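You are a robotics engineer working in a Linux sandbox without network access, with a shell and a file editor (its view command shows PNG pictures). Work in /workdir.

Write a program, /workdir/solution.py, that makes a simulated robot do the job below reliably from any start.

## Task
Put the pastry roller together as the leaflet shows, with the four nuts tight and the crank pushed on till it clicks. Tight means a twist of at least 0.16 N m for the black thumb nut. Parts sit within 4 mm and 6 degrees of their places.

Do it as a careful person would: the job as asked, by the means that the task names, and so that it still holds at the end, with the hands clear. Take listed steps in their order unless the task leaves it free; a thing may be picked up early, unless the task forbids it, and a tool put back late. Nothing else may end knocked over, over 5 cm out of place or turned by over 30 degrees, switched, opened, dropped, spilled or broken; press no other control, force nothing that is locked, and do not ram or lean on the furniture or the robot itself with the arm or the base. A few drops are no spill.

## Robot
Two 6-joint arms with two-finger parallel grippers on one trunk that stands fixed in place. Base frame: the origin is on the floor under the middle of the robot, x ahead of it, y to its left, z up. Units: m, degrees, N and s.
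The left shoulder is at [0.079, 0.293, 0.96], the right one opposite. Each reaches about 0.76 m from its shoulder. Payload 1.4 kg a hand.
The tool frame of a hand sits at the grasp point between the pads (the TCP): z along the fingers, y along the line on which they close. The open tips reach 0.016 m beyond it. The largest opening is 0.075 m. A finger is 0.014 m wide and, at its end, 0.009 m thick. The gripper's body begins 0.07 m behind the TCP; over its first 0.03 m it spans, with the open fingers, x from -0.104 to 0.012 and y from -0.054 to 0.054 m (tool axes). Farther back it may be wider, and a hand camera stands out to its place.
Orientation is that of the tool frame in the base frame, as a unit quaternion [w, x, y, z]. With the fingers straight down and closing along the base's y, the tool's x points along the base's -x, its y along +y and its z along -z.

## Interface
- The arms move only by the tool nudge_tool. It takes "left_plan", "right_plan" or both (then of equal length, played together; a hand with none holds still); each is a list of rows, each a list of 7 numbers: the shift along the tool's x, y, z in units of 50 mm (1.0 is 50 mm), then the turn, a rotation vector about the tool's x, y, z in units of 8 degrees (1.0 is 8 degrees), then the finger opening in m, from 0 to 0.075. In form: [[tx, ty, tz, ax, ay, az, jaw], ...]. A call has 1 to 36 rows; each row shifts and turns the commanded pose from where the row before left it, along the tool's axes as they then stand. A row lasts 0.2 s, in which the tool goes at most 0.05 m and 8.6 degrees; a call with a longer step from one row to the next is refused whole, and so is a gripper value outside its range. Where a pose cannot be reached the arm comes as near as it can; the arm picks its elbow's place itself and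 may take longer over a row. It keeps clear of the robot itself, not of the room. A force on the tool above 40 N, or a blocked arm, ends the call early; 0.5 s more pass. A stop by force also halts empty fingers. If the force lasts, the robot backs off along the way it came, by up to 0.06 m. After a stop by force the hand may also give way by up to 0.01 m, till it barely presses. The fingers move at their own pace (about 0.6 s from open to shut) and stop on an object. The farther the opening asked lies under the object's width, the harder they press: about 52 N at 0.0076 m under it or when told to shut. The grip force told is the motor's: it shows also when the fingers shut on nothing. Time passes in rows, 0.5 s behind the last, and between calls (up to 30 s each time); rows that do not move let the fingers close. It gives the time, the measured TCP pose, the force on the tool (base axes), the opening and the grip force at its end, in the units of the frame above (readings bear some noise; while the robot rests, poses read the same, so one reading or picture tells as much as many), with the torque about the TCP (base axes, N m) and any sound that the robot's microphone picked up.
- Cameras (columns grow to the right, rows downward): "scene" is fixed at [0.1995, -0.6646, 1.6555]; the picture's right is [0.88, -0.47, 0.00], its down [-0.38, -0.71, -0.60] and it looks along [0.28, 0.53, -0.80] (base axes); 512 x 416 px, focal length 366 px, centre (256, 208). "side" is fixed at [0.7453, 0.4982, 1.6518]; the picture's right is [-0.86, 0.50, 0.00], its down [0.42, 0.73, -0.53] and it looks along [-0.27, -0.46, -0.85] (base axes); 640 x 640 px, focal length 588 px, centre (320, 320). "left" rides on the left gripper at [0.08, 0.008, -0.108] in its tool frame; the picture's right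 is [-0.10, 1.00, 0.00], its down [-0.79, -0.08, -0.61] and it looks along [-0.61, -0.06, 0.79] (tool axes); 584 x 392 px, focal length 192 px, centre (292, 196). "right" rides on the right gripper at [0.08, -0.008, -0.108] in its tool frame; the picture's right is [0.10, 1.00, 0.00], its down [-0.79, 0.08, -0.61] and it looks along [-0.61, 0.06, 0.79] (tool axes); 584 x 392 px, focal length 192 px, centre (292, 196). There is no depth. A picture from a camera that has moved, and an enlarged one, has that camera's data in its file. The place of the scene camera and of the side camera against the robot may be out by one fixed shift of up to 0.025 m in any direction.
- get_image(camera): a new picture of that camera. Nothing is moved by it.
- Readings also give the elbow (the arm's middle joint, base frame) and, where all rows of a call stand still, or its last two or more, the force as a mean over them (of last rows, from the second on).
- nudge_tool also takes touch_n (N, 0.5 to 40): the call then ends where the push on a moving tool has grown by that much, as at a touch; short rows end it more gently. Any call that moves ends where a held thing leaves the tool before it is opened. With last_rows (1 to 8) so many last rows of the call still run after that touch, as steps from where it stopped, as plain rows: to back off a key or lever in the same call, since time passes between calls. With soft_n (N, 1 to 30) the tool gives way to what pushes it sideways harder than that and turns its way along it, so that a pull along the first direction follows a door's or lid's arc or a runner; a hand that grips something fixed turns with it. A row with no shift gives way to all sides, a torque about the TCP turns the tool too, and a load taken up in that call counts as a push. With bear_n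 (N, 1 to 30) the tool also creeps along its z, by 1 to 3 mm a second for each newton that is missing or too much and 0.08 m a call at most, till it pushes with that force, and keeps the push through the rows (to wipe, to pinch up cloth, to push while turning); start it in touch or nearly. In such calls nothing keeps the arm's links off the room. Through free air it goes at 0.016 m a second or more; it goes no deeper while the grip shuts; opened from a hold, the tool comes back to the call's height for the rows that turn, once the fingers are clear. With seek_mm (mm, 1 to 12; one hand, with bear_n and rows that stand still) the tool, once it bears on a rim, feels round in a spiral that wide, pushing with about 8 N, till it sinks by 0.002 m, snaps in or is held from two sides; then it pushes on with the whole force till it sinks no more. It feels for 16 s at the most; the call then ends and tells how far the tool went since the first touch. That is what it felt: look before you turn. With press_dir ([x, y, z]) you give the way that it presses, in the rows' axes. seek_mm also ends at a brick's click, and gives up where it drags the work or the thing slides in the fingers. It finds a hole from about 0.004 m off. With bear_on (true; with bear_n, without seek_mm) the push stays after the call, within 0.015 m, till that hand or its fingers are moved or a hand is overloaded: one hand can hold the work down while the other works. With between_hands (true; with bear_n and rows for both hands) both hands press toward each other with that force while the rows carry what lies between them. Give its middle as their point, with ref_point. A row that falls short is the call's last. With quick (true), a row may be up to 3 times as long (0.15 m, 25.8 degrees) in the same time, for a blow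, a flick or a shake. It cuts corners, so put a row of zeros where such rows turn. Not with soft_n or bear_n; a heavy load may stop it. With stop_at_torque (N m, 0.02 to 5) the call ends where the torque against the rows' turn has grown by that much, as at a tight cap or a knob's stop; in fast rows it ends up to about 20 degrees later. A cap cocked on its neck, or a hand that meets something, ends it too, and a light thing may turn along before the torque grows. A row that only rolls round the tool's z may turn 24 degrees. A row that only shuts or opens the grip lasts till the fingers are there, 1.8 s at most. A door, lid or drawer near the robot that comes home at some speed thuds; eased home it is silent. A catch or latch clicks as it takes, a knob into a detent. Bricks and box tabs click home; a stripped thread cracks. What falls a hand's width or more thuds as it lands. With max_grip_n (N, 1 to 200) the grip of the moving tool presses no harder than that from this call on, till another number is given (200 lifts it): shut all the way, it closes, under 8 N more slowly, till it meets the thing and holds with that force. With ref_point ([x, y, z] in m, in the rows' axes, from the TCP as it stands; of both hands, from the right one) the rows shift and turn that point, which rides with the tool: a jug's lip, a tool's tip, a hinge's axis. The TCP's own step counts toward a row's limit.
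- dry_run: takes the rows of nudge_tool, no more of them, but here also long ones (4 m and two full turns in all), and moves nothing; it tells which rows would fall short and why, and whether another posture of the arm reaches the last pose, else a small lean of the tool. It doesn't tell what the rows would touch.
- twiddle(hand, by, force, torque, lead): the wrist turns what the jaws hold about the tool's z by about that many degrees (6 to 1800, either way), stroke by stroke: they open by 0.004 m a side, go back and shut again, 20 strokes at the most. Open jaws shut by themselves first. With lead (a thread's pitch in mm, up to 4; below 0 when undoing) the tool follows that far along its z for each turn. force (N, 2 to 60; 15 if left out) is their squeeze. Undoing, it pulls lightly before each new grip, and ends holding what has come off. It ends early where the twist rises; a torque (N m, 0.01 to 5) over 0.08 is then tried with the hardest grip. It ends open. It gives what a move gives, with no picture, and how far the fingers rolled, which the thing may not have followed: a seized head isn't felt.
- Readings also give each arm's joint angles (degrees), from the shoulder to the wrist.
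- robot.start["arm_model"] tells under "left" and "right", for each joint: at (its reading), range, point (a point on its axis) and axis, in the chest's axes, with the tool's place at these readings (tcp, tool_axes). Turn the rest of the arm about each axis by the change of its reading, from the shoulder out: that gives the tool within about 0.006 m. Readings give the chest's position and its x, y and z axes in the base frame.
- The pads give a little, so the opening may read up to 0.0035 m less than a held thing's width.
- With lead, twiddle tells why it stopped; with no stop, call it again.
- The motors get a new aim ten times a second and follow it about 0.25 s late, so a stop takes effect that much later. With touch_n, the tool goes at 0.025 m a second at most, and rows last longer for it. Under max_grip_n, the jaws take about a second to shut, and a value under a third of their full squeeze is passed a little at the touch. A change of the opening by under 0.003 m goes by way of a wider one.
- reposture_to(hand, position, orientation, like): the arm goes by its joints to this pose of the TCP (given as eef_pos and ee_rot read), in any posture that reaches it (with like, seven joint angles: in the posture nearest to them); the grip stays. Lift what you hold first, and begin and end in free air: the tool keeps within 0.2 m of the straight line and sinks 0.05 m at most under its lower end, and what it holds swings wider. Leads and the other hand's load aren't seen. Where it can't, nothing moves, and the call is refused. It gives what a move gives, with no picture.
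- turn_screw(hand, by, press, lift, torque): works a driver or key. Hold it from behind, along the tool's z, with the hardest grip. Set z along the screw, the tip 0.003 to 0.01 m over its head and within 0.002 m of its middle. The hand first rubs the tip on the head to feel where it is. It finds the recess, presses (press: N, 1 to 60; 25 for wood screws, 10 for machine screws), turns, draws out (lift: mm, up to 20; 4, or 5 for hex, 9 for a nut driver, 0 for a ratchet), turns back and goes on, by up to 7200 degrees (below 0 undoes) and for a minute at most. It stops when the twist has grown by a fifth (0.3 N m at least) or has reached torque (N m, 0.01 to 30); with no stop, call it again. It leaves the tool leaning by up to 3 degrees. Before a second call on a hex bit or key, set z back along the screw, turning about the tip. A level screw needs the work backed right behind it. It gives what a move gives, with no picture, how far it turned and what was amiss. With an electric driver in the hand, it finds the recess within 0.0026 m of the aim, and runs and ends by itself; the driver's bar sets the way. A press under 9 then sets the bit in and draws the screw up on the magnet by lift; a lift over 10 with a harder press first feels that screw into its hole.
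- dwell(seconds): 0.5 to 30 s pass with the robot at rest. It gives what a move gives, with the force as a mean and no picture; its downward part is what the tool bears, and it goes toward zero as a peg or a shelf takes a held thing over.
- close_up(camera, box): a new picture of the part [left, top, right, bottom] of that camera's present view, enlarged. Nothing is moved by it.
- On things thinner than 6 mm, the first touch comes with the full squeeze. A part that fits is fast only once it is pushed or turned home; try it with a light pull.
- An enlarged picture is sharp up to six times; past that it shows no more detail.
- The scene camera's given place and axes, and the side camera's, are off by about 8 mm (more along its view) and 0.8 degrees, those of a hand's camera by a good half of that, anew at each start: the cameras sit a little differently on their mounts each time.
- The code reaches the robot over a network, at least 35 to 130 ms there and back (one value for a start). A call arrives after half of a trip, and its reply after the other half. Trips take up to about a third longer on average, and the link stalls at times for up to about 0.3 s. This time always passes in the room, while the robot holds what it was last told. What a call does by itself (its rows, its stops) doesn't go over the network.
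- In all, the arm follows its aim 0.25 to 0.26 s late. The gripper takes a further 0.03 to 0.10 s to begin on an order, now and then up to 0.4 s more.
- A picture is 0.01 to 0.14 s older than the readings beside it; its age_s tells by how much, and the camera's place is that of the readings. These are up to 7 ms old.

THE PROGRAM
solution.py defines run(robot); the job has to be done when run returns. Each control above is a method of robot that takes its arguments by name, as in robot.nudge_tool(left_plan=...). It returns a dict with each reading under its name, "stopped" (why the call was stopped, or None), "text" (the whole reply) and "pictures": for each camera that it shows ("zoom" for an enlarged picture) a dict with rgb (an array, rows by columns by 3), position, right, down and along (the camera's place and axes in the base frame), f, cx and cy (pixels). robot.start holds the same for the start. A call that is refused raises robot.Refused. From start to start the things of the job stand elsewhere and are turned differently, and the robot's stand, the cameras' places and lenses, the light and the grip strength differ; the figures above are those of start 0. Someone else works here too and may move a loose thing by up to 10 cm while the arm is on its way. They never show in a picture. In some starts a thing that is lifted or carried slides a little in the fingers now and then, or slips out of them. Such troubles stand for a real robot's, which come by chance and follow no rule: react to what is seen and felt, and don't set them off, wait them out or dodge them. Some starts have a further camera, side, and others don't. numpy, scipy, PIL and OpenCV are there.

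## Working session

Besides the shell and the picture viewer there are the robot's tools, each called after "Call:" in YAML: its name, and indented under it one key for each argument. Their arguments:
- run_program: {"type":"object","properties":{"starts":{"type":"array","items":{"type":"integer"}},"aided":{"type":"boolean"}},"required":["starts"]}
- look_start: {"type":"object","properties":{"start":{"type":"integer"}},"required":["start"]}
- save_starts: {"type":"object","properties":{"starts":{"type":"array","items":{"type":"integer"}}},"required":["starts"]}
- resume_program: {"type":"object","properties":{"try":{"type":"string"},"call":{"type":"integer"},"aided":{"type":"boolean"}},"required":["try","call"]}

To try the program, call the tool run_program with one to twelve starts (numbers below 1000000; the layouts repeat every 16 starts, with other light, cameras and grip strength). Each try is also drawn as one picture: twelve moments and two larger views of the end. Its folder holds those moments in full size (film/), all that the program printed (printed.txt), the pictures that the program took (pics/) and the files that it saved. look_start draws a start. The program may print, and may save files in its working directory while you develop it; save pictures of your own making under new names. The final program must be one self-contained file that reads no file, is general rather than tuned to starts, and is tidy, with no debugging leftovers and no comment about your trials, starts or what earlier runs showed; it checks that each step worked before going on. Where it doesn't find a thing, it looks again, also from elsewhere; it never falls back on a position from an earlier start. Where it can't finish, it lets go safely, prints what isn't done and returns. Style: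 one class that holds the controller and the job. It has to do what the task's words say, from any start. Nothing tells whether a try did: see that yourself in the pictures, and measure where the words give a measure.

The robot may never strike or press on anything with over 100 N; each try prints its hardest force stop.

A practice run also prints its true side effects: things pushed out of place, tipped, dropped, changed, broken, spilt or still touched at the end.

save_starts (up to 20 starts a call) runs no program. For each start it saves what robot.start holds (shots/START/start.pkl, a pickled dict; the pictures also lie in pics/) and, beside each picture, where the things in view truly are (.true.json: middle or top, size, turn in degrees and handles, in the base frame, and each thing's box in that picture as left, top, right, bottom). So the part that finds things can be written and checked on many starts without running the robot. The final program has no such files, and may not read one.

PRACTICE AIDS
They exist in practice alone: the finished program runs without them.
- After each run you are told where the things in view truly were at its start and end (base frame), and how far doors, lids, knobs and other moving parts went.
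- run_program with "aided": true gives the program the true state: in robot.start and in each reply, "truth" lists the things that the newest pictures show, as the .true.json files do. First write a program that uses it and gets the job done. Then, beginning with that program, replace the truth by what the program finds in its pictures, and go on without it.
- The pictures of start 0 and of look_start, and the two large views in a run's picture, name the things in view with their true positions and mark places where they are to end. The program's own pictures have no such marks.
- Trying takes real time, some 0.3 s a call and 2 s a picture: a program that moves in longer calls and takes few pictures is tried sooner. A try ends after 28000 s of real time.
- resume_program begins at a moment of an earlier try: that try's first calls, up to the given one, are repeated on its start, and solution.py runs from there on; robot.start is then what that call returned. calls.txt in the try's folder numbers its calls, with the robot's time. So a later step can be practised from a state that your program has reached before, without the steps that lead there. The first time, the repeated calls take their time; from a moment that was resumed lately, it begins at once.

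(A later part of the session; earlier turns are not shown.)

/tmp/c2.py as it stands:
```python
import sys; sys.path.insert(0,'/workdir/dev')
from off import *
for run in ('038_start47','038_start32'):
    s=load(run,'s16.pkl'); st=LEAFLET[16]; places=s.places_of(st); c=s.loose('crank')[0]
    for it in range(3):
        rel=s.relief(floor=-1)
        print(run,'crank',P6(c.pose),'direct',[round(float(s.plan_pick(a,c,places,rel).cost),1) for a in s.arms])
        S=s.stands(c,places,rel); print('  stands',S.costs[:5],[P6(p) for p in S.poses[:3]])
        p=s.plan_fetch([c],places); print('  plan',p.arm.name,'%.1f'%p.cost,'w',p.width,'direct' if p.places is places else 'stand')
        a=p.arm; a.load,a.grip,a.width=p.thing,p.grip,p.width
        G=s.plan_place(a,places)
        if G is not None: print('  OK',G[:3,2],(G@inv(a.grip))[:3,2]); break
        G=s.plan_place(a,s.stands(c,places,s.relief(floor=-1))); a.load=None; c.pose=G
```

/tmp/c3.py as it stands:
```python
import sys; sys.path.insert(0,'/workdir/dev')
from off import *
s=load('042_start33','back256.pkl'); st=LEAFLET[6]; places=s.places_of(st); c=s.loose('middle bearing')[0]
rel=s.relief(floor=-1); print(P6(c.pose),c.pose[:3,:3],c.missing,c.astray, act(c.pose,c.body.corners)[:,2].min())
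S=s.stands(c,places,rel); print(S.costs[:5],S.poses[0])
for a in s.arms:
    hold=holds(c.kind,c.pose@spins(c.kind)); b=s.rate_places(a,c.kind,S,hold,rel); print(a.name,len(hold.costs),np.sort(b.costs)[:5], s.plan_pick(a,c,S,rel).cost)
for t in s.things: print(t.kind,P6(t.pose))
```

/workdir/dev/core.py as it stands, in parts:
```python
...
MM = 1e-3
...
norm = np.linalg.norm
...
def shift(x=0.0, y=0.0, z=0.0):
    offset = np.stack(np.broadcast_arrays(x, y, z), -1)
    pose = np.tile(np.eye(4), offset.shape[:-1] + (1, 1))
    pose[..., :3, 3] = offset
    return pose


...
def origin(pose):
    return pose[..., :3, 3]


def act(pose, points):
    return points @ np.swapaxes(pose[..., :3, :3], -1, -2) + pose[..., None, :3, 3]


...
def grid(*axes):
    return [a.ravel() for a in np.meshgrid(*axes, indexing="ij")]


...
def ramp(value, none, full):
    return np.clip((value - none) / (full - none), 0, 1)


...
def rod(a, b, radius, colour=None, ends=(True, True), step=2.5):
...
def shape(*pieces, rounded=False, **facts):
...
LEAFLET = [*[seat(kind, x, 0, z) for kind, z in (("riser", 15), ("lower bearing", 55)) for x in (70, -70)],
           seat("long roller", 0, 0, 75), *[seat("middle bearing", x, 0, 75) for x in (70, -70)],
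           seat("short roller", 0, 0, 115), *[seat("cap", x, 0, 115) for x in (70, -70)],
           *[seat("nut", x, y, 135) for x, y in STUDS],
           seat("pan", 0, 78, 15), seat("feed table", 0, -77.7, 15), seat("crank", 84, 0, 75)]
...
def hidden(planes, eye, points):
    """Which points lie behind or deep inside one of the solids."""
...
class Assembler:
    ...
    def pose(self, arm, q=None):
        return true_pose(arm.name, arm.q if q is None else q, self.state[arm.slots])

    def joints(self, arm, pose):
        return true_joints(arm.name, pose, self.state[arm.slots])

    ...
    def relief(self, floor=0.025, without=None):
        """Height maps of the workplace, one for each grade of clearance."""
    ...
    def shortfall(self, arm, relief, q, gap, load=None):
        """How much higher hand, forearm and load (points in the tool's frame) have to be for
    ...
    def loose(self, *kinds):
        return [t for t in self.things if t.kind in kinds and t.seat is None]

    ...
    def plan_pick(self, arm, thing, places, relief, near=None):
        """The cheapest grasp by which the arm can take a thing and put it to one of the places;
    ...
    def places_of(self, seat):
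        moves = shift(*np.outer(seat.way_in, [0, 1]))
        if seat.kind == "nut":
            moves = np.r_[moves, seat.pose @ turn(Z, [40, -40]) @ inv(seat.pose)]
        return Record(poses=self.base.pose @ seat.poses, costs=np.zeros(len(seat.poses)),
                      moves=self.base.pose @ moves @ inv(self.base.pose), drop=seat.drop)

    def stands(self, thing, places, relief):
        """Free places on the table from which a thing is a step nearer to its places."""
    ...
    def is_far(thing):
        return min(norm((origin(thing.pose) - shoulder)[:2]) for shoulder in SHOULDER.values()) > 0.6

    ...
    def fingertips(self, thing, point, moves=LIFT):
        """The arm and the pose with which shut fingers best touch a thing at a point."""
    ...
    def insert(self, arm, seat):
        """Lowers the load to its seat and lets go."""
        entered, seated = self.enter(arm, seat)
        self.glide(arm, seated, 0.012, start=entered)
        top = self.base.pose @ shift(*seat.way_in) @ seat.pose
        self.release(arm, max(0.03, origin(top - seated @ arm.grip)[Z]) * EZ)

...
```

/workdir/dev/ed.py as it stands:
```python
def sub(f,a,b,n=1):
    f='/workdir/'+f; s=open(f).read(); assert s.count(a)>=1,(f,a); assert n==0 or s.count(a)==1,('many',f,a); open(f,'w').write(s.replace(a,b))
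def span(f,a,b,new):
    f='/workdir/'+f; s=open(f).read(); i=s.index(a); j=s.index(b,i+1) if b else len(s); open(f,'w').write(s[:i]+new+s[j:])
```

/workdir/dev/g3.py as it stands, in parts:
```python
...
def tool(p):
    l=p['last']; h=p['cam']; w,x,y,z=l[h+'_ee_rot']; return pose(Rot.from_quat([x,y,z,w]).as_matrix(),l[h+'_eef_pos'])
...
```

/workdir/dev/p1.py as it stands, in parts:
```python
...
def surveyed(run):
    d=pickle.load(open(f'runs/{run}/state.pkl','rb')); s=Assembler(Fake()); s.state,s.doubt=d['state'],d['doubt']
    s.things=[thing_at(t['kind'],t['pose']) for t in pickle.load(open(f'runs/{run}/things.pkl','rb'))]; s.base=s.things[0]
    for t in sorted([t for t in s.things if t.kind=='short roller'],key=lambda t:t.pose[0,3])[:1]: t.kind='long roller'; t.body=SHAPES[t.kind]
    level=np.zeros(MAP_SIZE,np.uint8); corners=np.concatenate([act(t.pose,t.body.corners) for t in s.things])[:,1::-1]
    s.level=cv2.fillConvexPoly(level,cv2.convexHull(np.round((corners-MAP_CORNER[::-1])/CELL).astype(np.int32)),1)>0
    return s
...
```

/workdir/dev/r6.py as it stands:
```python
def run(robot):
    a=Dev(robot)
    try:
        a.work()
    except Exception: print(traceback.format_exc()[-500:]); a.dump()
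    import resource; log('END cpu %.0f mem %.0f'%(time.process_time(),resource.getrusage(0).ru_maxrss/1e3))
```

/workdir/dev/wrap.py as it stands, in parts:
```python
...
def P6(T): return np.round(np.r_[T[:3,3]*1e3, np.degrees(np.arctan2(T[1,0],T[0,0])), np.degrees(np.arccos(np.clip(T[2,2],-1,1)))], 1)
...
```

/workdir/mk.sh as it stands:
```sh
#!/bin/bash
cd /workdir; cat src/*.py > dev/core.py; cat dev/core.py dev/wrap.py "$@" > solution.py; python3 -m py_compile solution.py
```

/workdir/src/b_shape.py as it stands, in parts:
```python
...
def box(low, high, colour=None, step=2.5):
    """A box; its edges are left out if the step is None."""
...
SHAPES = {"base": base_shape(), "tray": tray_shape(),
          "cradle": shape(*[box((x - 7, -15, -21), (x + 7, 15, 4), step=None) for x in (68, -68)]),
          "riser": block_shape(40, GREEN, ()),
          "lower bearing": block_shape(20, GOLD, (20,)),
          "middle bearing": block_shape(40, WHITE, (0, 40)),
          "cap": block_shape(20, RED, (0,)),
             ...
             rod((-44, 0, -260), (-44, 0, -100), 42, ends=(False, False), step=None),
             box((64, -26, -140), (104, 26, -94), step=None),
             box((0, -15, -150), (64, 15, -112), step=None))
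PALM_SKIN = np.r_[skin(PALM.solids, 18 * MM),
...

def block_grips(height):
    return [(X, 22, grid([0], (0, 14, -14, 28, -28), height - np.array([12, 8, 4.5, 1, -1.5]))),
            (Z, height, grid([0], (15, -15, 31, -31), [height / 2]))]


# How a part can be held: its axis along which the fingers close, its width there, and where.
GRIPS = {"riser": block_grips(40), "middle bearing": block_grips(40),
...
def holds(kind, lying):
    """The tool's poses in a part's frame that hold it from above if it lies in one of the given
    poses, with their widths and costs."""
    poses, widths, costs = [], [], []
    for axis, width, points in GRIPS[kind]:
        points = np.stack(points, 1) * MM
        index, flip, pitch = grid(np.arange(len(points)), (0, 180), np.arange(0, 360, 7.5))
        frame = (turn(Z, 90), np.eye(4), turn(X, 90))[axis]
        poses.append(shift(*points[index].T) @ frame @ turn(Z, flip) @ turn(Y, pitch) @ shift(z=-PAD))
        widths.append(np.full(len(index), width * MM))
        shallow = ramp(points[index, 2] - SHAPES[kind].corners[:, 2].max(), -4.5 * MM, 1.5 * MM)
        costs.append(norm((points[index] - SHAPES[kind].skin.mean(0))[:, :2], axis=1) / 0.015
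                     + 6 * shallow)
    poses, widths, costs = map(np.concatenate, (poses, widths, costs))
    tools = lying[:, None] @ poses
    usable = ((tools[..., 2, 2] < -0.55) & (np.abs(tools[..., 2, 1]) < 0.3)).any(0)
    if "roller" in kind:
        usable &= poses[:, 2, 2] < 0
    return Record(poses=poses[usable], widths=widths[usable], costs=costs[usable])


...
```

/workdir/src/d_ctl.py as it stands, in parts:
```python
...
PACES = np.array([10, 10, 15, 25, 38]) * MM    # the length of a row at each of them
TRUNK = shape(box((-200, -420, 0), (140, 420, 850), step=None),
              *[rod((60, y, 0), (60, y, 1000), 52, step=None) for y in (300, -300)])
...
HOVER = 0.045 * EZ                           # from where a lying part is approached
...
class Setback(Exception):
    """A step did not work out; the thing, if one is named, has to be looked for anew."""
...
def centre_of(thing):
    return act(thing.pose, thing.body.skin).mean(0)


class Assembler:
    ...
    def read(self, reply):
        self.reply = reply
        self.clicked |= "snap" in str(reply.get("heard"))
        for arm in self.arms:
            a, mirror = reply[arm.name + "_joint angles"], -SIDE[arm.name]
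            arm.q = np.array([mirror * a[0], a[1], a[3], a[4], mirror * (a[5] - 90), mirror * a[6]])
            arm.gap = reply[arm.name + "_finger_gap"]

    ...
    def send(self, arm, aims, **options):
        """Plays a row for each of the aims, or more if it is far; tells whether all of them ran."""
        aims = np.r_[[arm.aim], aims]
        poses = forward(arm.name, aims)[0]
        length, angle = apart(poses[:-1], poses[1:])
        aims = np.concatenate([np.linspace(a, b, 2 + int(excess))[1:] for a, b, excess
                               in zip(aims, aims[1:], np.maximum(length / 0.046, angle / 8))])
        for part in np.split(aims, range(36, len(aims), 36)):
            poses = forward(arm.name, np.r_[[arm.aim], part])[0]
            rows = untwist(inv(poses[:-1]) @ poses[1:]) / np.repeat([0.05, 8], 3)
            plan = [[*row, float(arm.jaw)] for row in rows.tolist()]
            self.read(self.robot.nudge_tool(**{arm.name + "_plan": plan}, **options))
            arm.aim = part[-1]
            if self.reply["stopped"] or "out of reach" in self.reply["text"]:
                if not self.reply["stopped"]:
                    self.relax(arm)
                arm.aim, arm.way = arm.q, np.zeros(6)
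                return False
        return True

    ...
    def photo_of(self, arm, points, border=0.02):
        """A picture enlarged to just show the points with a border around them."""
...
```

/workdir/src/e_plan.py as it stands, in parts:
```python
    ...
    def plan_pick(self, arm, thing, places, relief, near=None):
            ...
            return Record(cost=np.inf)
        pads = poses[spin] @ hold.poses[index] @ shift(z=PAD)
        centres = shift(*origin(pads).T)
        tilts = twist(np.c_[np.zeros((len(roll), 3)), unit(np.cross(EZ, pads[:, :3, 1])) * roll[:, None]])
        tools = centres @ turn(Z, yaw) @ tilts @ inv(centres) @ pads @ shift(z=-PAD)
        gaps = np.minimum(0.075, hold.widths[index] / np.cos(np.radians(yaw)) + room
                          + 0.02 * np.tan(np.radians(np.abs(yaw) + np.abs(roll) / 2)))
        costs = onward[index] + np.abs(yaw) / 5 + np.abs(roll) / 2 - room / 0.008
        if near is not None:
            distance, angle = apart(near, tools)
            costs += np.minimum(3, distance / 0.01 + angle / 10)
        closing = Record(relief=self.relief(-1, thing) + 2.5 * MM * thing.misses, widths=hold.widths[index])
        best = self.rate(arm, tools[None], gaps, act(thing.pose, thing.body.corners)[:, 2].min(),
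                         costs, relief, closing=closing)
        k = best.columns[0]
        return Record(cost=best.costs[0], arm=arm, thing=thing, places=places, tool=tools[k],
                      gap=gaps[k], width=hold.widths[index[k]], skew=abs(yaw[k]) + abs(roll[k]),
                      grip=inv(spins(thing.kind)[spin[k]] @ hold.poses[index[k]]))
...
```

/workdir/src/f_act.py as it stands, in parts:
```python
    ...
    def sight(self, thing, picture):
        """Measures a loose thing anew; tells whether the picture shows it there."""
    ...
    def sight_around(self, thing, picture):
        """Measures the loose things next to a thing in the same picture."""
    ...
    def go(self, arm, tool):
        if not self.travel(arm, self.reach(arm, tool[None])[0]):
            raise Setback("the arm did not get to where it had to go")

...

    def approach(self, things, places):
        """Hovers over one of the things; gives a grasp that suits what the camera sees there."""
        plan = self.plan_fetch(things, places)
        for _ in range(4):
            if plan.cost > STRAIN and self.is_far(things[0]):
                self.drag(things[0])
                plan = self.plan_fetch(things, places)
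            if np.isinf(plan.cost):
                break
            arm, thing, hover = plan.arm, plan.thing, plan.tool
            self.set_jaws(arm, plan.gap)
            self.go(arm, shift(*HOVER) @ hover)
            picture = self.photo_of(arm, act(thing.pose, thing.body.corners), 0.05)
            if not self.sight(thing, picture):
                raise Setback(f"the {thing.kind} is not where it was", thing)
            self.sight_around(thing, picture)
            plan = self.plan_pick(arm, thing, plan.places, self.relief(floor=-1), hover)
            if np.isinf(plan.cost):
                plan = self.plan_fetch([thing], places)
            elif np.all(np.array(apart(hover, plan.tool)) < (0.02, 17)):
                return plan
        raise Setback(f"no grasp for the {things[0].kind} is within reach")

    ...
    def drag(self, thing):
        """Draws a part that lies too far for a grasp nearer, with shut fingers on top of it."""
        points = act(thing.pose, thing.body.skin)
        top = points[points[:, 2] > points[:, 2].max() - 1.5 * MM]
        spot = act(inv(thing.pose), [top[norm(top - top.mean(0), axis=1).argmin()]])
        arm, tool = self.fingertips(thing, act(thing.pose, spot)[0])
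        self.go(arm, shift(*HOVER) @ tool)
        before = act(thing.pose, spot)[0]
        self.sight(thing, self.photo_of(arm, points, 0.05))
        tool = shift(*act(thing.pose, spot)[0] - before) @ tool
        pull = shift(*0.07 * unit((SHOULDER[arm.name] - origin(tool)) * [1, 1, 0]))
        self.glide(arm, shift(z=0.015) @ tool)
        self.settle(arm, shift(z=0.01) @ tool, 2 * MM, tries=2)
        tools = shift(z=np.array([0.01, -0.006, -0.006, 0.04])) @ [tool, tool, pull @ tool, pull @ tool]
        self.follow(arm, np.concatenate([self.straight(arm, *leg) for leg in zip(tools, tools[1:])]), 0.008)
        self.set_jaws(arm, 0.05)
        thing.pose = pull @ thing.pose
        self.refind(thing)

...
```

```bash
cd /workdir && cat > /tmp/e9.py <<'EOF'
import sys,re; sys.path.insert(0,'/workdir/dev')
from ed import *
sub('src/d_ctl.py','box((-200, -420, 0), (140, 420, 850), step=None)','box((-80, -410, 0), (160, 410, 876), step=None)')
sub('src/b_shape.py','box((64, -26, -140), (104, 26, -94), step=None)','box((68, -24, -132), (101, 24, -98), step=None)')
sub('src/b_shape.py','box((0, -15, -150), (64, 15, -112), step=None)','box((0, -15, -150), (68, 15, -112), step=None)')
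span('src/b_shape.py','def block_grips','# How a part can be held','''def block_grips(height):
    return [(X, 22, grid([0], (0, 14, -14, 28, -28), height - np.array([15, 12, 8, 4.5, 1, -1.5]))),
            (Z, height, grid((0, 4.5, -4.5), (15, -15, 31, -31), [height / 2]))]


''')
sub('src/b_shape.py','''        shallow = ramp(points[index, 2] - SHAPES[kind].corners[:, 2].max(), -4.5 * MM, 1.5 * MM)
''','''        depths = (act(lying, SHAPES[kind].corners)[..., 2:].max(1) - act(lying, points)[..., 2]).max(0)
''')
sub('src/b_shape.py','''                     + 6 * shallow)''','''                     + 6 * ramp(depths[index], 4.5 * MM, -1.5 * MM) + ramp(depths[index], 12 * MM, 4.5 * MM))''')
sub('src/e_plan.py','''        if near is not None:
''','''        eyes = origin(tools @ arm.mount) + HOVER
        costs += 8 * hidden(TRUNK.planes[:1], centre_of(thing), eyes)
        if near is not None:
''')
sub('dev/p1.py','''    s.things=[thing_at''','''    for a,b in zip(s.arms,d['arms']): a.mount=b['mount']
    s.things=[thing_at''')
EOF
python3 /tmp/e9.py; ./mk.sh dev/r6.py; export OMP_NUM_THREADS=1; python3 /tmp/c3.py | grep -E "^(left|right)"; python3 /tmp/c2.py;  ls -d runs/009*; cd /workdir; (python3 dev/p1.py 0 $(ls runs | grep ^009 | head -8) > /tmp/pa.txt 2>&1 &  python3 dev/p1.py 0 $(ls runs | grep ^009 | tail -n +9) > /tmp/pb.txt 2>&1; wait); cat /tmp/pa.txt /tmp/pb.txt
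```

```text
left 360 [4.33 4.38 4.41 4.47 4.47] 11.20977819202249
right 360 [5.38 5.39 5.43 5.44 5.88] inf
038_start47 crank [ 498.9 -555.3  754.8  -90.5    2.3] direct [inf, inf]
  stands [12.39 12.55 12.72 12.89 13.01] [array([ 520. , -435. ,  757.9,  180. ,    2. ]), array([ 535. , -435. ,  757.9,  165. ,    2. ]), array([ 490. , -435. ,  757.9, -135. ,    2. ])]
  plan right 16.2 w 0.02 stand
038_start47 crank [ 505.  -495.   757.9  150.     2. ] direct [inf, 12.2]
  stands [14.64 14.73 14.82 15.04 15.67] [array([ 565. , -585. ,  757.9,  120. ,    2. ]), array([ 580. , -450. ,  757.9, -165. ,    2. ]), array([ 535. , -540. ,  757.9,  180. ,    2. ])]
  plan right 12.2 w 0.022 direct
  OK [0.02 0.26 0.97] [ 0.24 -0.27 -0.93]
038_start32 crank [ 557.2 -500.1  758.3  -80.5    2.5] direct [inf, inf]
  stands [9.   9.2  9.27 9.39 9.42] [array([ 490. , -465. ,  757.1,  150. ,    2. ]), array([ 595. , -390. ,  757.1,  165. ,    2. ]), array([ 520. , -420. ,  757.1, -165. ,    2. ])]
  plan right 14.4 w 0.02 stand
038_start32 crank [ 550.  -405.   757.1 -150.     2. ] direct [inf, 8.4]
  stands [ 9.58 11.07 11.15 11.23 11.24] [array([ 475. , -465. ,  757.1,  165. ,    2. ]), array([ 550. , -210. ,  753.1, -120. ,    2. ]), array([ 580. , -165. ,  753.1, -135. ,    2. ])]
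  plan right 8.4 w 0.022 direct
  OK [0.03 0.26 0.97] [ 0.35 -0.29 -0.89]
runs/009_start17
runs/009_start18
runs/009_start19
runs/009_start20
runs/009_start21
runs/009_start22
runs/009_start23
runs/009_start25
runs/009_start28
runs/009_start29
runs/009_start30
runs/009_start31
start17 22s base [439.3 -50.8 -90.3] rise: L11/s0/t46/w22 t45 | rise: L10/s0/t16/w22 t15 | lowe: L12/s0/t45/w22 t45 | lowe: L6/s0/t16/w22 t15 | long: R7/s0/t17/w39 t21 | midd: L9/s0/t46/w22 t45 | midd: L9/s8/t18/w22 t15 | shor: R2/s0/t7/w39 t8 | cap: L16/s0/t45/w22 t45 | cap: L22/s30/t45/w22 t45 | nut: R4/s0/t7/w28 t8 210 l0@0 r210@10 | nut: R12/s0/t38/w28 t38 195 l102@30 r210@0 | nut: L7/s0/t16/w28 t15 129 l156@20 r114@20 | nut: L5/s0/t8/w28 t8 210 l210@10 r207@10 | pan: L19/s30/t46/w3 t45 | feed: R3/s0/t13/w54 t15 | cran: R7/s0/t9/w22 t11
start18 20s base [ 425.4 -125.   -76.2] rise: R13/s0/t53/w22 t52 | rise: L11/s0/t31/w22 t30 | lowe: R12/s0/t46/w22 t45 | lowe: L8/s0/t7/w22 t7 | long: R3/s0/t15/w39 t15 | midd: R3/s0/t16/w22 t15 | midd: L6/s0/t31/w22 t30 | shor: R0/s0/t0/w39 t0 | cap: R12/s0/t30/w22 t30 | cap: L17/s0/t45/w22 t45 | nut: R3/s0/t0/w28 t0 210 l0@0 r210@0 | nut: R9/s0/t30/w28 t30 210 l0@0 r210@0 | nut: R9/s0/t23/w28 t23 201 l117@20 r210@10 | nut: L8/s0/t15/w28 t15 156 l162@10 r210@0 | pan: R4/s0/t8/w3 t7 | feed: R4/s0/t28/w54 t30 | cran: R10/s0/t15/w22 t17
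start19 15s base [ 346.6 -159.6  -93.1] rise: R8/s0/t15/w22 t15 | rise: L10/s0/t23/w22 t23 | lowe: R14/s0/t23/w22 t23 | lowe: L7/s0/t15/w22 t15 | long: R8/s0/t15/w39 t21 | midd: R7/s0/t38/w22 t38 | midd: L4/s0/t23/w22 t23 | shor: R3/s0/t7/w39 t11 | cap: R5/s0/t1/w22 t0 | cap: L7/s0/t21/w22 t23 | nut: R3/s0/t0/w28 t0 210 l0@0 r210@0 | nut: R7/s0/t22/w28 t23 210 l3@30 r210@0 | nut: L9/s0/t16/w28 t15 75 l147@20 r210@0 | nut: L14/s0/t30/w28 t30 180 l210@10 r210@0 | pan: R3/s0/t2/w3 t0 | feed: R3/s0/t21/w54 t23 | cran: R7/s0/t8/w22 t11
start20 47s base [ 410.4 -116.8  -92. ] rise: R12/s0/t38/w22 t38 | rise: L10/s0/t23/w22 t23 | lowe: R7/s0/t15/w22 t15 | lowe: L8/s0/t23/w22 t23 | long: R6/s0/t17/w39 t21 | midd: L14/s0/t53/w22 t52 | midd: L4/s0/t22/w22 t23 | shor: R1/s0/t8/w39 t8 | cap: L8/s0/t1/w22 R5/s0/t0/w22 t0 | cap: L24/s30/t45/w22 t45 | nut: R11/s0/t38/w28 t38 195 l0@0 r210@0 | nut: L7/s0/t0/w28 R3/s0/t0/w28 t0 210 l36@30 r210@0 | nut: L11/s0/t30/w28 t30 144 l123@20 r210@10 | nut: L16/s0/t45/w28 t45 165 l210@10 r210@0 | pan: R5/s0/t16/w3 t15 | feed: R17/s8/t38/w3 t38 | cran: R11/s8/t11/w22 t11
start21 37s base [ 438.  -158.5  -91. ] rise: L11/s0/t1/w22 R8/s0/t15/w22 t15 | rise: L25/s45/t53/w22 t52 | lowe: R15/s15/t46/w22 t45 | lowe: L11/s0/t36/w22 t38 | long: R10/s0/t7/w39 t8 | midd: L6/s0/t1/w22 R2/s0/t8/w22 t8 | midd: L7/s0/t38/w22 t38 | shor: R2/s0/t0/w39 t0 | cap: R9/s0/t23/w22 t23 | cap: L11/s0/t31/w22 t30 | nut: R3/s0/t0/w28 t0 210 l0@0 r210@0 | nut: R3/s0/t1/w28 t0 210 l0@0 r210@0 | nut: L16/s0/t38/w28 t38 111 l87@30 r210@10 | nut: L14/s0/t30/w28 t30 138 l105@20 r210@0 | pan: R15/s8/t18/w3 t15 | feed: R9/s8/t24/w54 t23 | cran: R7/s0/t14/w20 R3/s0/t2/w22 t0
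start22 44s base [ 434.1 -111.4  -85.9] rise: L13/s0/t1/w22 R8/s0/t15/w22 t15 | rise: L10/s0/t23/w22 t23 | lowe: R5/s0/t0/w22 t0 | lowe: L8/s0/t22/w22 t23 | long: R6/s0/t17/w39 t21 | midd: L5/s0/t7/w22 R3/s0/t15/w22 t15 | midd: L22/s45/t52/w22 t52 | shor: R1/s0/t8/w39 t8 | cap: R15/s0/t45/w22 t45 | cap: L19/s15/t45/w22 t45 | nut: R6/s0/t1/w28 t0 210 l0@0 r210@0 | nut: L9/s0/t0/w28 R3/s0/t0/w28 t0 210 l0@0 r210@0 | nut: L13/s0/t29/w28 t30 132 l135@30 r210@10 | nut: L16/s0/t37/w28 t38 168 l183@10 r210@0 | pan: R13/s30/t31/w3 t30 | feed: R4/s0/t31/w54 t30 | cran: R7/s0/t13/w20 R3/s0/t2/w22 t0
start23 10s base [ 333.3 -150.5  -83.9] rise: R8/s0/t2/w22 t0 | rise: R9/s0/t15/w22 t15 | lowe: R8/s0/t15/w22 t15 | lowe: L6/s0/t15/w22 t15 | long: R7/s0/t16/w39 t21 | midd: R12/s16/t18/w22 t7 | midd: L4/s0/t23/w22 t23 | shor: R3/s0/t8/w39 t0 | cap: R7/s0/t16/w22 t15 | cap: L11/s15/t16/w22 t15 | nut: R3/s0/t1/w28 t0 210 l0@0 r210@0 | nut: R3/s0/t0/w28 t0 210 l0@0 r210@0 | nut: L6/s0/t15/w28 t15 156 l156@10 r210@0 | nut: L5/s0/t8/w28 t8 210 l210@10 r210@0 | pan: R3/s0/t2/w3 t0 | feed: R3/s0/t15/w54 t15 | cran: R2/s0/t2/w22 t0
start25 19s base [ 360.8 -251.5   93.1] rise: R8/s0/t1/w22 t0 | rise: L11/s0/t1/w22 R8/s0/t0/w22 t0 | lowe: R5/s0/t8/w22 t8 | lowe: R5/s0/t16/w22 t15 | long: R1/s0/t15/w39 t15 | midd: R2/s0/t1/w22 t0 | midd: L7/s0/t1/w22 R2/s0/t0/w22 t0 | shor: R0/s0/t1/w39 t0 | cap: R7/s0/t7/w22 t7 | cap: R9/s0/t22/w22 t23 | nut: R3/s0/t1/w28 t0 210 l99@30 r210@0 | nut: R3/s0/t1/w28 t0 210 l42@30 r210@0 | nut: R14/s0/t45/w28 t45 180 l0@0 r210@0 | nut: NOPLAN[[197, -201, -1]] | pan: R3/s0/t2/w3 t0 | feed: R3/s0/t16/w54 t15 | cran: R4/s0/t9/w22 t11
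start28 33s base [311.7 -61.4  81. ] rise: L8/s0/t2/w22 t0 | rise: L12/s0/t7/w22 R8/s0/t15/w22 t15 | lowe: L4/s0/t1/w22 t0 | lowe: R17/s0/t15/w22 t15 | long: R1/s0/t15/w39 t15 | midd: L2/s0/t1/w22 t0 | midd: R5/s0/t0/w22 t0 | shor: R0/s0/t0/w39 t0 | cap: L5/s0/t2/w22 t0 | cap: L10/s0/t22/w22 t23 | nut: L3/s0/t1/w28 t0 210 l210@0 r210@0 | nut: L3/s0/t1/w28 t0 210 l210@0 r210@0 | nut: L6/s0/t15/w28 t15 201 l210@10 r210@0 | nut: L14/s0/t15/w28 t15 48 l135@20 r210@0 | pan: R15/s0/t15/w54 t15 | feed: R3/s0/t14/w54 t15 | cran: R3/s0/t8/w22 t11
start29 31s base [ 418.3 -181.6   27.9] rise: L12/s0/t53/w22 t52 | rise: L15/s15/t37/w22 t38 | lowe: R5/s0/t1/w22 t0 | lowe: R5/s0/t8/w22 t8 | long: R1/s0/t15/w39 t15 | midd: R8/s0/t38/w22 t38 | midd: L8/s0/t38/w22 t38 | shor: R0/s0/t0/w39 t0 | cap: R9/s0/t16/w22 t15 | cap: R19/s8/t24/w22 t22 | nut: R9/s0/t1/w28 t0 210 l0@0 r210@0 | nut: L8/s0/t1/w28 R4/s0/t8/w28 t8 210 l0@0 r210@10 | nut: L11/s0/t36/w28 t38 102 l72@30 r210@0 | nut: R14/s0/t45/w28 t45 183 l0@0 r210@0 | pan: R3/s0/t2/w3 t0 | feed: R3/s0/t21/w54 t23 | cran: R8/s0/t23/w22 t27
start30 28s base [ 358.9 -206.6  -87.6] rise: R11/s0/t31/w22 t30 | rise: L11/s0/t23/w22 R8/s0/t0/w22 t0 | lowe: R8/s0/t23/w22 t23 | lowe: L11/s0/t39/w22 t38 | long: R4/s0/t16/w39 t15 | midd: R11/s0/t45/w22 t45 | midd: L13/s0/t38/w22 t38 | shor: R0/s0/t1/w39 t0 | cap: R10/s0/t31/w22 t30 | cap: L15/s15/t7/w22 R6/s0/t8/w22 t8 | nut: R3/s0/t1/w28 t0 210 l0@0 r210@0 | nut: R3/s0/t0/w28 t0 210 l0@0 r210@0 | nut: L16/s0/t30/w28 t30 102 l108@30 r210@0 | nut: L13/s0/t22/w28 t23 120 l117@20 r210@0 | pan: R3/s0/t3/w3 t0 | feed: R8/s8/t25/w54 t23 | cran: R4/s0/t7/w22 t11
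start31 50s base [ 394.5 -237.7  175.3] rise: R10/s0/t16/w22 t15 | rise: R12/s0/t45/w22 t45 | lowe: L8/s0/t8/w22 R4/s0/t0/w22 t0 | lowe: NOPLAN[[700, 67, -3]] | long: R8/s0/t0/w39 R3/s0/t24/w39 t24 | midd: L9/s0/t45/w22 t45 | midd: L5/s0/t8/w22 R2/s0/t0/w22 t0 | shor: R6/s0/t8/w39 t0 | cap: R13/s0/t30/w22 t30 | cap: R14/s8/t12/w22 t7 | nut: R3/s0/t0/w28 t0 210 l0@0 r210@0 | nut: R3/s0/t0/w28 t0 210 l63@30 r210@0 | nut: R4/s0/t0/w28 t0 210 l0@0 r210@0 | nut: L8/s0/t0/w28 R3/s0/t0/w28 t0 210 l0@0 r210@0 | pan: R11/s8/t25/w3 t23 | feed: R3/s0/t23/w54 t23 | cran: R17/s0/t14/w20 R12/s0/t15/w22 t21
```

```bash
cd /workdir && cat > /tmp/c4.py <<'EOF'
import sys; sys.path.insert(0,'/workdir/dev')
from p1 import *
s=surveyed('009_start25')
nuts=s.loose('nut'); nut=min(nuts,key=lambda t:t.pose[0,3])
for k,st in enumerate(LEAFLET[:13]):
    t=[t for t in s.loose(st.kind) if t is not nut][0]; t.seat=st.pose; t.pose=s.base.pose@st.pose
places=s.places_of(LEAFLET[13])
for X0,Z0 in ((160,876),(155,870),(150,865),(140,850)):
    core.TRUNK=shape(box((-80,-410,0),(X0,410,Z0),step=None),*[rod((60,y,0),(60,y,1000),52,step=None) for y in (300,-300)])
    rel=s.relief(floor=-1); S=s.stands(nut,places,rel)
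    for a in s.arms:
      for P in (places,S):
        p=s.plan_pick(a,nut,P,rel)
        if np.isfinite(p.cost):
            q=s.joints(a,p.tool); print(X0,Z0,a.name,P is places,'%.1f'%p.cost,'skew',p.skew,'z',p.tool[:3,2],'x',p.tool[:3,0],'cam',origin(p.tool@a.mount),'q',q.round(),'short',s.shortfall(a,rel,q,p.gap)*1e3)
EOF
export OMP_NUM_THREADS=1; python3 /tmp/c4.py
```

```text
150 865 right True 9.2 skew 0 z [-0.12 -0.02 -0.99] x [-0.96 -0.23  0.12] cam [ 0.14 -0.23  0.88] q [ 28.  19. 144.  24.  -5.  18.] short [ -2.04  52.33 100.02 118.04]
150 865 right False 12.1 skew 0 z [-0.12 -0.02 -0.99] x [-0.96 -0.23  0.12] cam [ 0.14 -0.23  0.88] q [ 28.  19. 144.  24.  -5.  18.] short [ -2.04  52.33 100.02 118.04]
140 850 left False 15.0 skew 0 z [ 0.    0.01 -1.  ] x [-0.97 -0.23 -0.01] cam [ 0.12 -0.21  0.87] q [-69.  72.  41.  67.   2. -85.] short [ -2.02   1.48  98.59 163.71]
140 850 right True 9.2 skew 0 z [-0.12 -0.02 -0.99] x [-0.96 -0.23  0.12] cam [ 0.14 -0.23  0.88] q [ 28.  19. 144.  24.  -5.  18.] short [ -5.19  52.33 100.02 118.04]
140 850 right False 12.7 skew 0 z [-0.12 -0.02 -0.99] x [-0.96 -0.23  0.12] cam [ 0.14 -0.23  0.88] q [ 28.  19. 144.  24.  -5.  18.] short [ -5.19  52.33 100.02 118.04]
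```

```bash
cd /workdir && sed -i 's/((160,876),(155,870),(150,865),(140,850))/((160,866),(160,862))/' /tmp/c4.py && export OMP_NUM_THREADS=1; python3 /tmp/c4.py; cat > /tmp/c5.py <<'EOF'
import sys; sys.path.insert(0,'/workdir/dev')
from p1 import *
s=surveyed('009_start31'); t=max(s.loose('lower bearing'),key=lambda t:t.pose[0,3]); print(P6(t.pose), s.is_far(t))
class Stop(Exception): pass
s.set_jaws=lambda *a: None
points = act(t.pose, t.body.skin); top = points[points[:, 2] > points[:, 2].max() - 1.5 * MM]
for spot in (top[norm(top - top.mean(0), axis=1).argmin()], top[top[:,0].argmin()]):
    try:
        arm,tool=s.fingertips(t,spot); print(spot,arm.name,tool[:3,2],s.joints(arm,tool))
    except Setback as e: print(e)
EOF
python3 /tmp/c5.py; dev/L 038_start47 60 600 | grep -E "PICK|DRAG|SETB" | head -12
```

```text
160 866 right True 17.2 skew 0 z [-0.12 -0.02 -0.99] x [-0.96 -0.23  0.12] cam [ 0.14 -0.23  0.88] q [ 28.  19. 144.  24.  -5.  18.] short [ -1.04  52.33 100.02 141.95]
160 866 right False 20.7 skew 0 z [-0.12 -0.02 -0.99] x [-0.96 -0.23  0.12] cam [ 0.14 -0.23  0.88] q [ 28.  19. 144.  24.  -5.  18.] short [ -1.04  52.33 100.02 141.95]
160 862 left False 28.0 skew 8 z [-0.09 -0.16 -0.98] x [-0.97 -0.22  0.12] cam [ 0.13 -0.19  0.88] q [-67.  63.  61.  50.  11. -82.] short [ -0.87  61.24  99.52 141.98]
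160 862 right True 16.6 skew 8 z [-0.15  0.11 -0.98] x [-0.96 -0.25  0.12] cam [ 0.14 -0.24  0.88] q [ 22.  19. 145.  22. -12.  12.] short [ -0.51  54.09 102.43 155.92]
160 862 right False 19.4 skew 8 z [-0.15  0.11 -0.98] x [-0.96 -0.25  0.12] cam [ 0.14 -0.24  0.88] q [ 22.  19. 145.  22. -12.  12.] short [ -0.51  54.09 102.43 155.92]
[700.9  67.9 742.4  -3.3   2.3] True
[0.7  0.07 0.76] left [ 0.7  -0.07 -0.71] [-18.74  73.85  48.38  13.91  -7.82 -66.22]
[0.69 0.03 0.76] left [ 0.68 -0.36 -0.65] [-23.35  75.33  45.71   9.06   5.01  25.42]
[65 124] PICK riser right cost 9.5 skew 0 gap 42 tool [450.9 14.8 783.9 -160.3 164.6] grip [0. 30.3 44.2]
[85 154] PICK riser right cost 11.6 skew 0 gap 42 tool [304.7 271.5 780.1 -103.3 134.5] grip [0. 34.4 41.9]
[106 189] PICK lower bearing left cost 10.2 skew 0 gap 42 tool [479.1 165.1 765.4 159.7 142.9] grip [0. 33.5 22.6]
[133 219] DRAG lower bearing
[150 257] PICK lower bearing left cost 26.7 skew 45 gap 71 tool [645.1 79.1 754.7 141.4 142.1] grip [0. -8.5 22.6]
[154 264] SETBACK the fingers did not close on the lower bearing
[163 284] PICK lower bearing left cost 26.7 skew 45 gap 71 tool [646.7 83.3 755.1 141.7 142.2] grip [0. -8.5 22.6]
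[177 311] SETBACK the lower bearing is not where it was
[186 324] PICK lower bearing right cost 5.7 skew 0 gap 42 tool [526.4 -90.4 760. 165.3 163.9] grip [0. 2.3 24.2]
[190 329] SETBACK the fingers did not close on the lower bearing
[199 342] PICK lower bearing right cost 5.4 skew 0 gap 42 tool [525.9 -90.3 760.1 165.3 163.8] grip [0. 2.3 24.2]
[225 376] PICK long roller right cost 8.8 skew 0 gap 59 tool [334.6 -492.7 773.8 88.9 179.5] grip [-18. 0. 9.]
```

```bash
cd /workdir && cat > /tmp/e10.py <<'EOF'
import sys,re; sys.path.insert(0,'/workdir/dev')
from ed import *
sub('src/d_ctl.py','box((-80, -410, 0), (160, 410, 876), step=None)','box((-100, -420, 0), (160, 420, 863), step=None)')
sub('src/f_act.py','''    def approach(self, things, places):''','''    def hover_by(self, arm, thing, tool):
        """Hovers over a grasp and measures the thing and its neighbours, from farther off if the
        view is blocked."""
        for offset in (HOVER, (0.03, 0, 0.1)):
            self.go(arm, shift(*offset) @ tool)
            picture = self.photo_of(arm, act(thing.pose, thing.body.corners), 0.05)
            if self.sight(thing, picture):
                self.sight_around(thing, picture)
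                return offset is HOVER or self.go(arm, shift(*HOVER) @ tool)
            if thing.missing:
                break
        raise Setback(f"the {thing.kind} is not where it was", thing)

    def approach(self, things, places):''')
sub('src/f_act.py','''                return offset is HOVER or self.go(arm, shift(*HOVER) @ tool)
''','''                if offset is not HOVER:
                    self.go(arm, shift(*HOVER) @ tool)
                return
''')
sub('src/f_act.py','''            self.go(arm, shift(*HOVER) @ hover)
            picture = self.photo_of(arm, act(thing.pose, thing.body.corners), 0.05)
            if not self.sight(thing, picture):
                raise Setback(f"the {thing.kind} is not where it was", thing)
            self.sight_around(thing, picture)
''','''            self.hover_by(arm, thing, hover)
''')
sub('src/f_act.py','''        self.go(arm, shift(*HOVER) @ tool)
        before = act(thing.pose, spot)[0]
        self.sight(thing, self.photo_of(arm, points, 0.05))
''','''        before = act(thing.pose, spot)[0]
        self.hover_by(arm, thing, tool)
''')
sub('src/f_act.py','pull = shift(*0.07 * unit','pull = shift(*0.09 * unit')
sub('src/d_ctl.py','''            self.read(self.robot.nudge_tool(**{arm.name + "_plan": plan}, **options))
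''','''            try:
                self.read(self.robot.nudge_tool(**{arm.name + "_plan": plan}, **options))
            except self.robot.Refused as refusal:
                raise Setback(f"a move was refused ({refusal})") from refusal
''')
EOF
python3 /tmp/e10.py; ./mk.sh dev/r6.py; sed -n '/def drag/,/def onlooker/p' src/f_act.py
```

```text
    def drag(self, thing):
        """Draws a part that lies too far for a grasp nearer, with shut fingers on top of it."""
        points = act(thing.pose, thing.body.skin)
        top = points[points[:, 2] > points[:, 2].max() - 1.5 * MM]
        spot = act(inv(thing.pose), [top[norm(top - top.mean(0), axis=1).argmin()]])
        arm, tool = self.fingertips(thing, act(thing.pose, spot)[0])
        before = act(thing.pose, spot)[0]
        self.hover_by(arm, thing, tool)
        tool = shift(*act(thing.pose, spot)[0] - before) @ tool
        pull = shift(*0.09 * unit((SHOULDER[arm.name] - origin(tool)) * [1, 1, 0]))
        self.glide(arm, shift(z=0.015) @ tool)
        self.settle(arm, shift(z=0.01) @ tool, 2 * MM, tries=2)
        tools = shift(z=np.array([0.01, -0.006, -0.006, 0.04])) @ [tool, tool, pull @ tool, pull @ tool]
        self.follow(arm, np.concatenate([self.straight(arm, *leg) for leg in zip(tools, tools[1:])]), 0.008)
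        self.set_jaws(arm, 0.05)
        thing.pose = pull @ thing.pose
        self.refind(thing)

    def onlooker(self, point):
```

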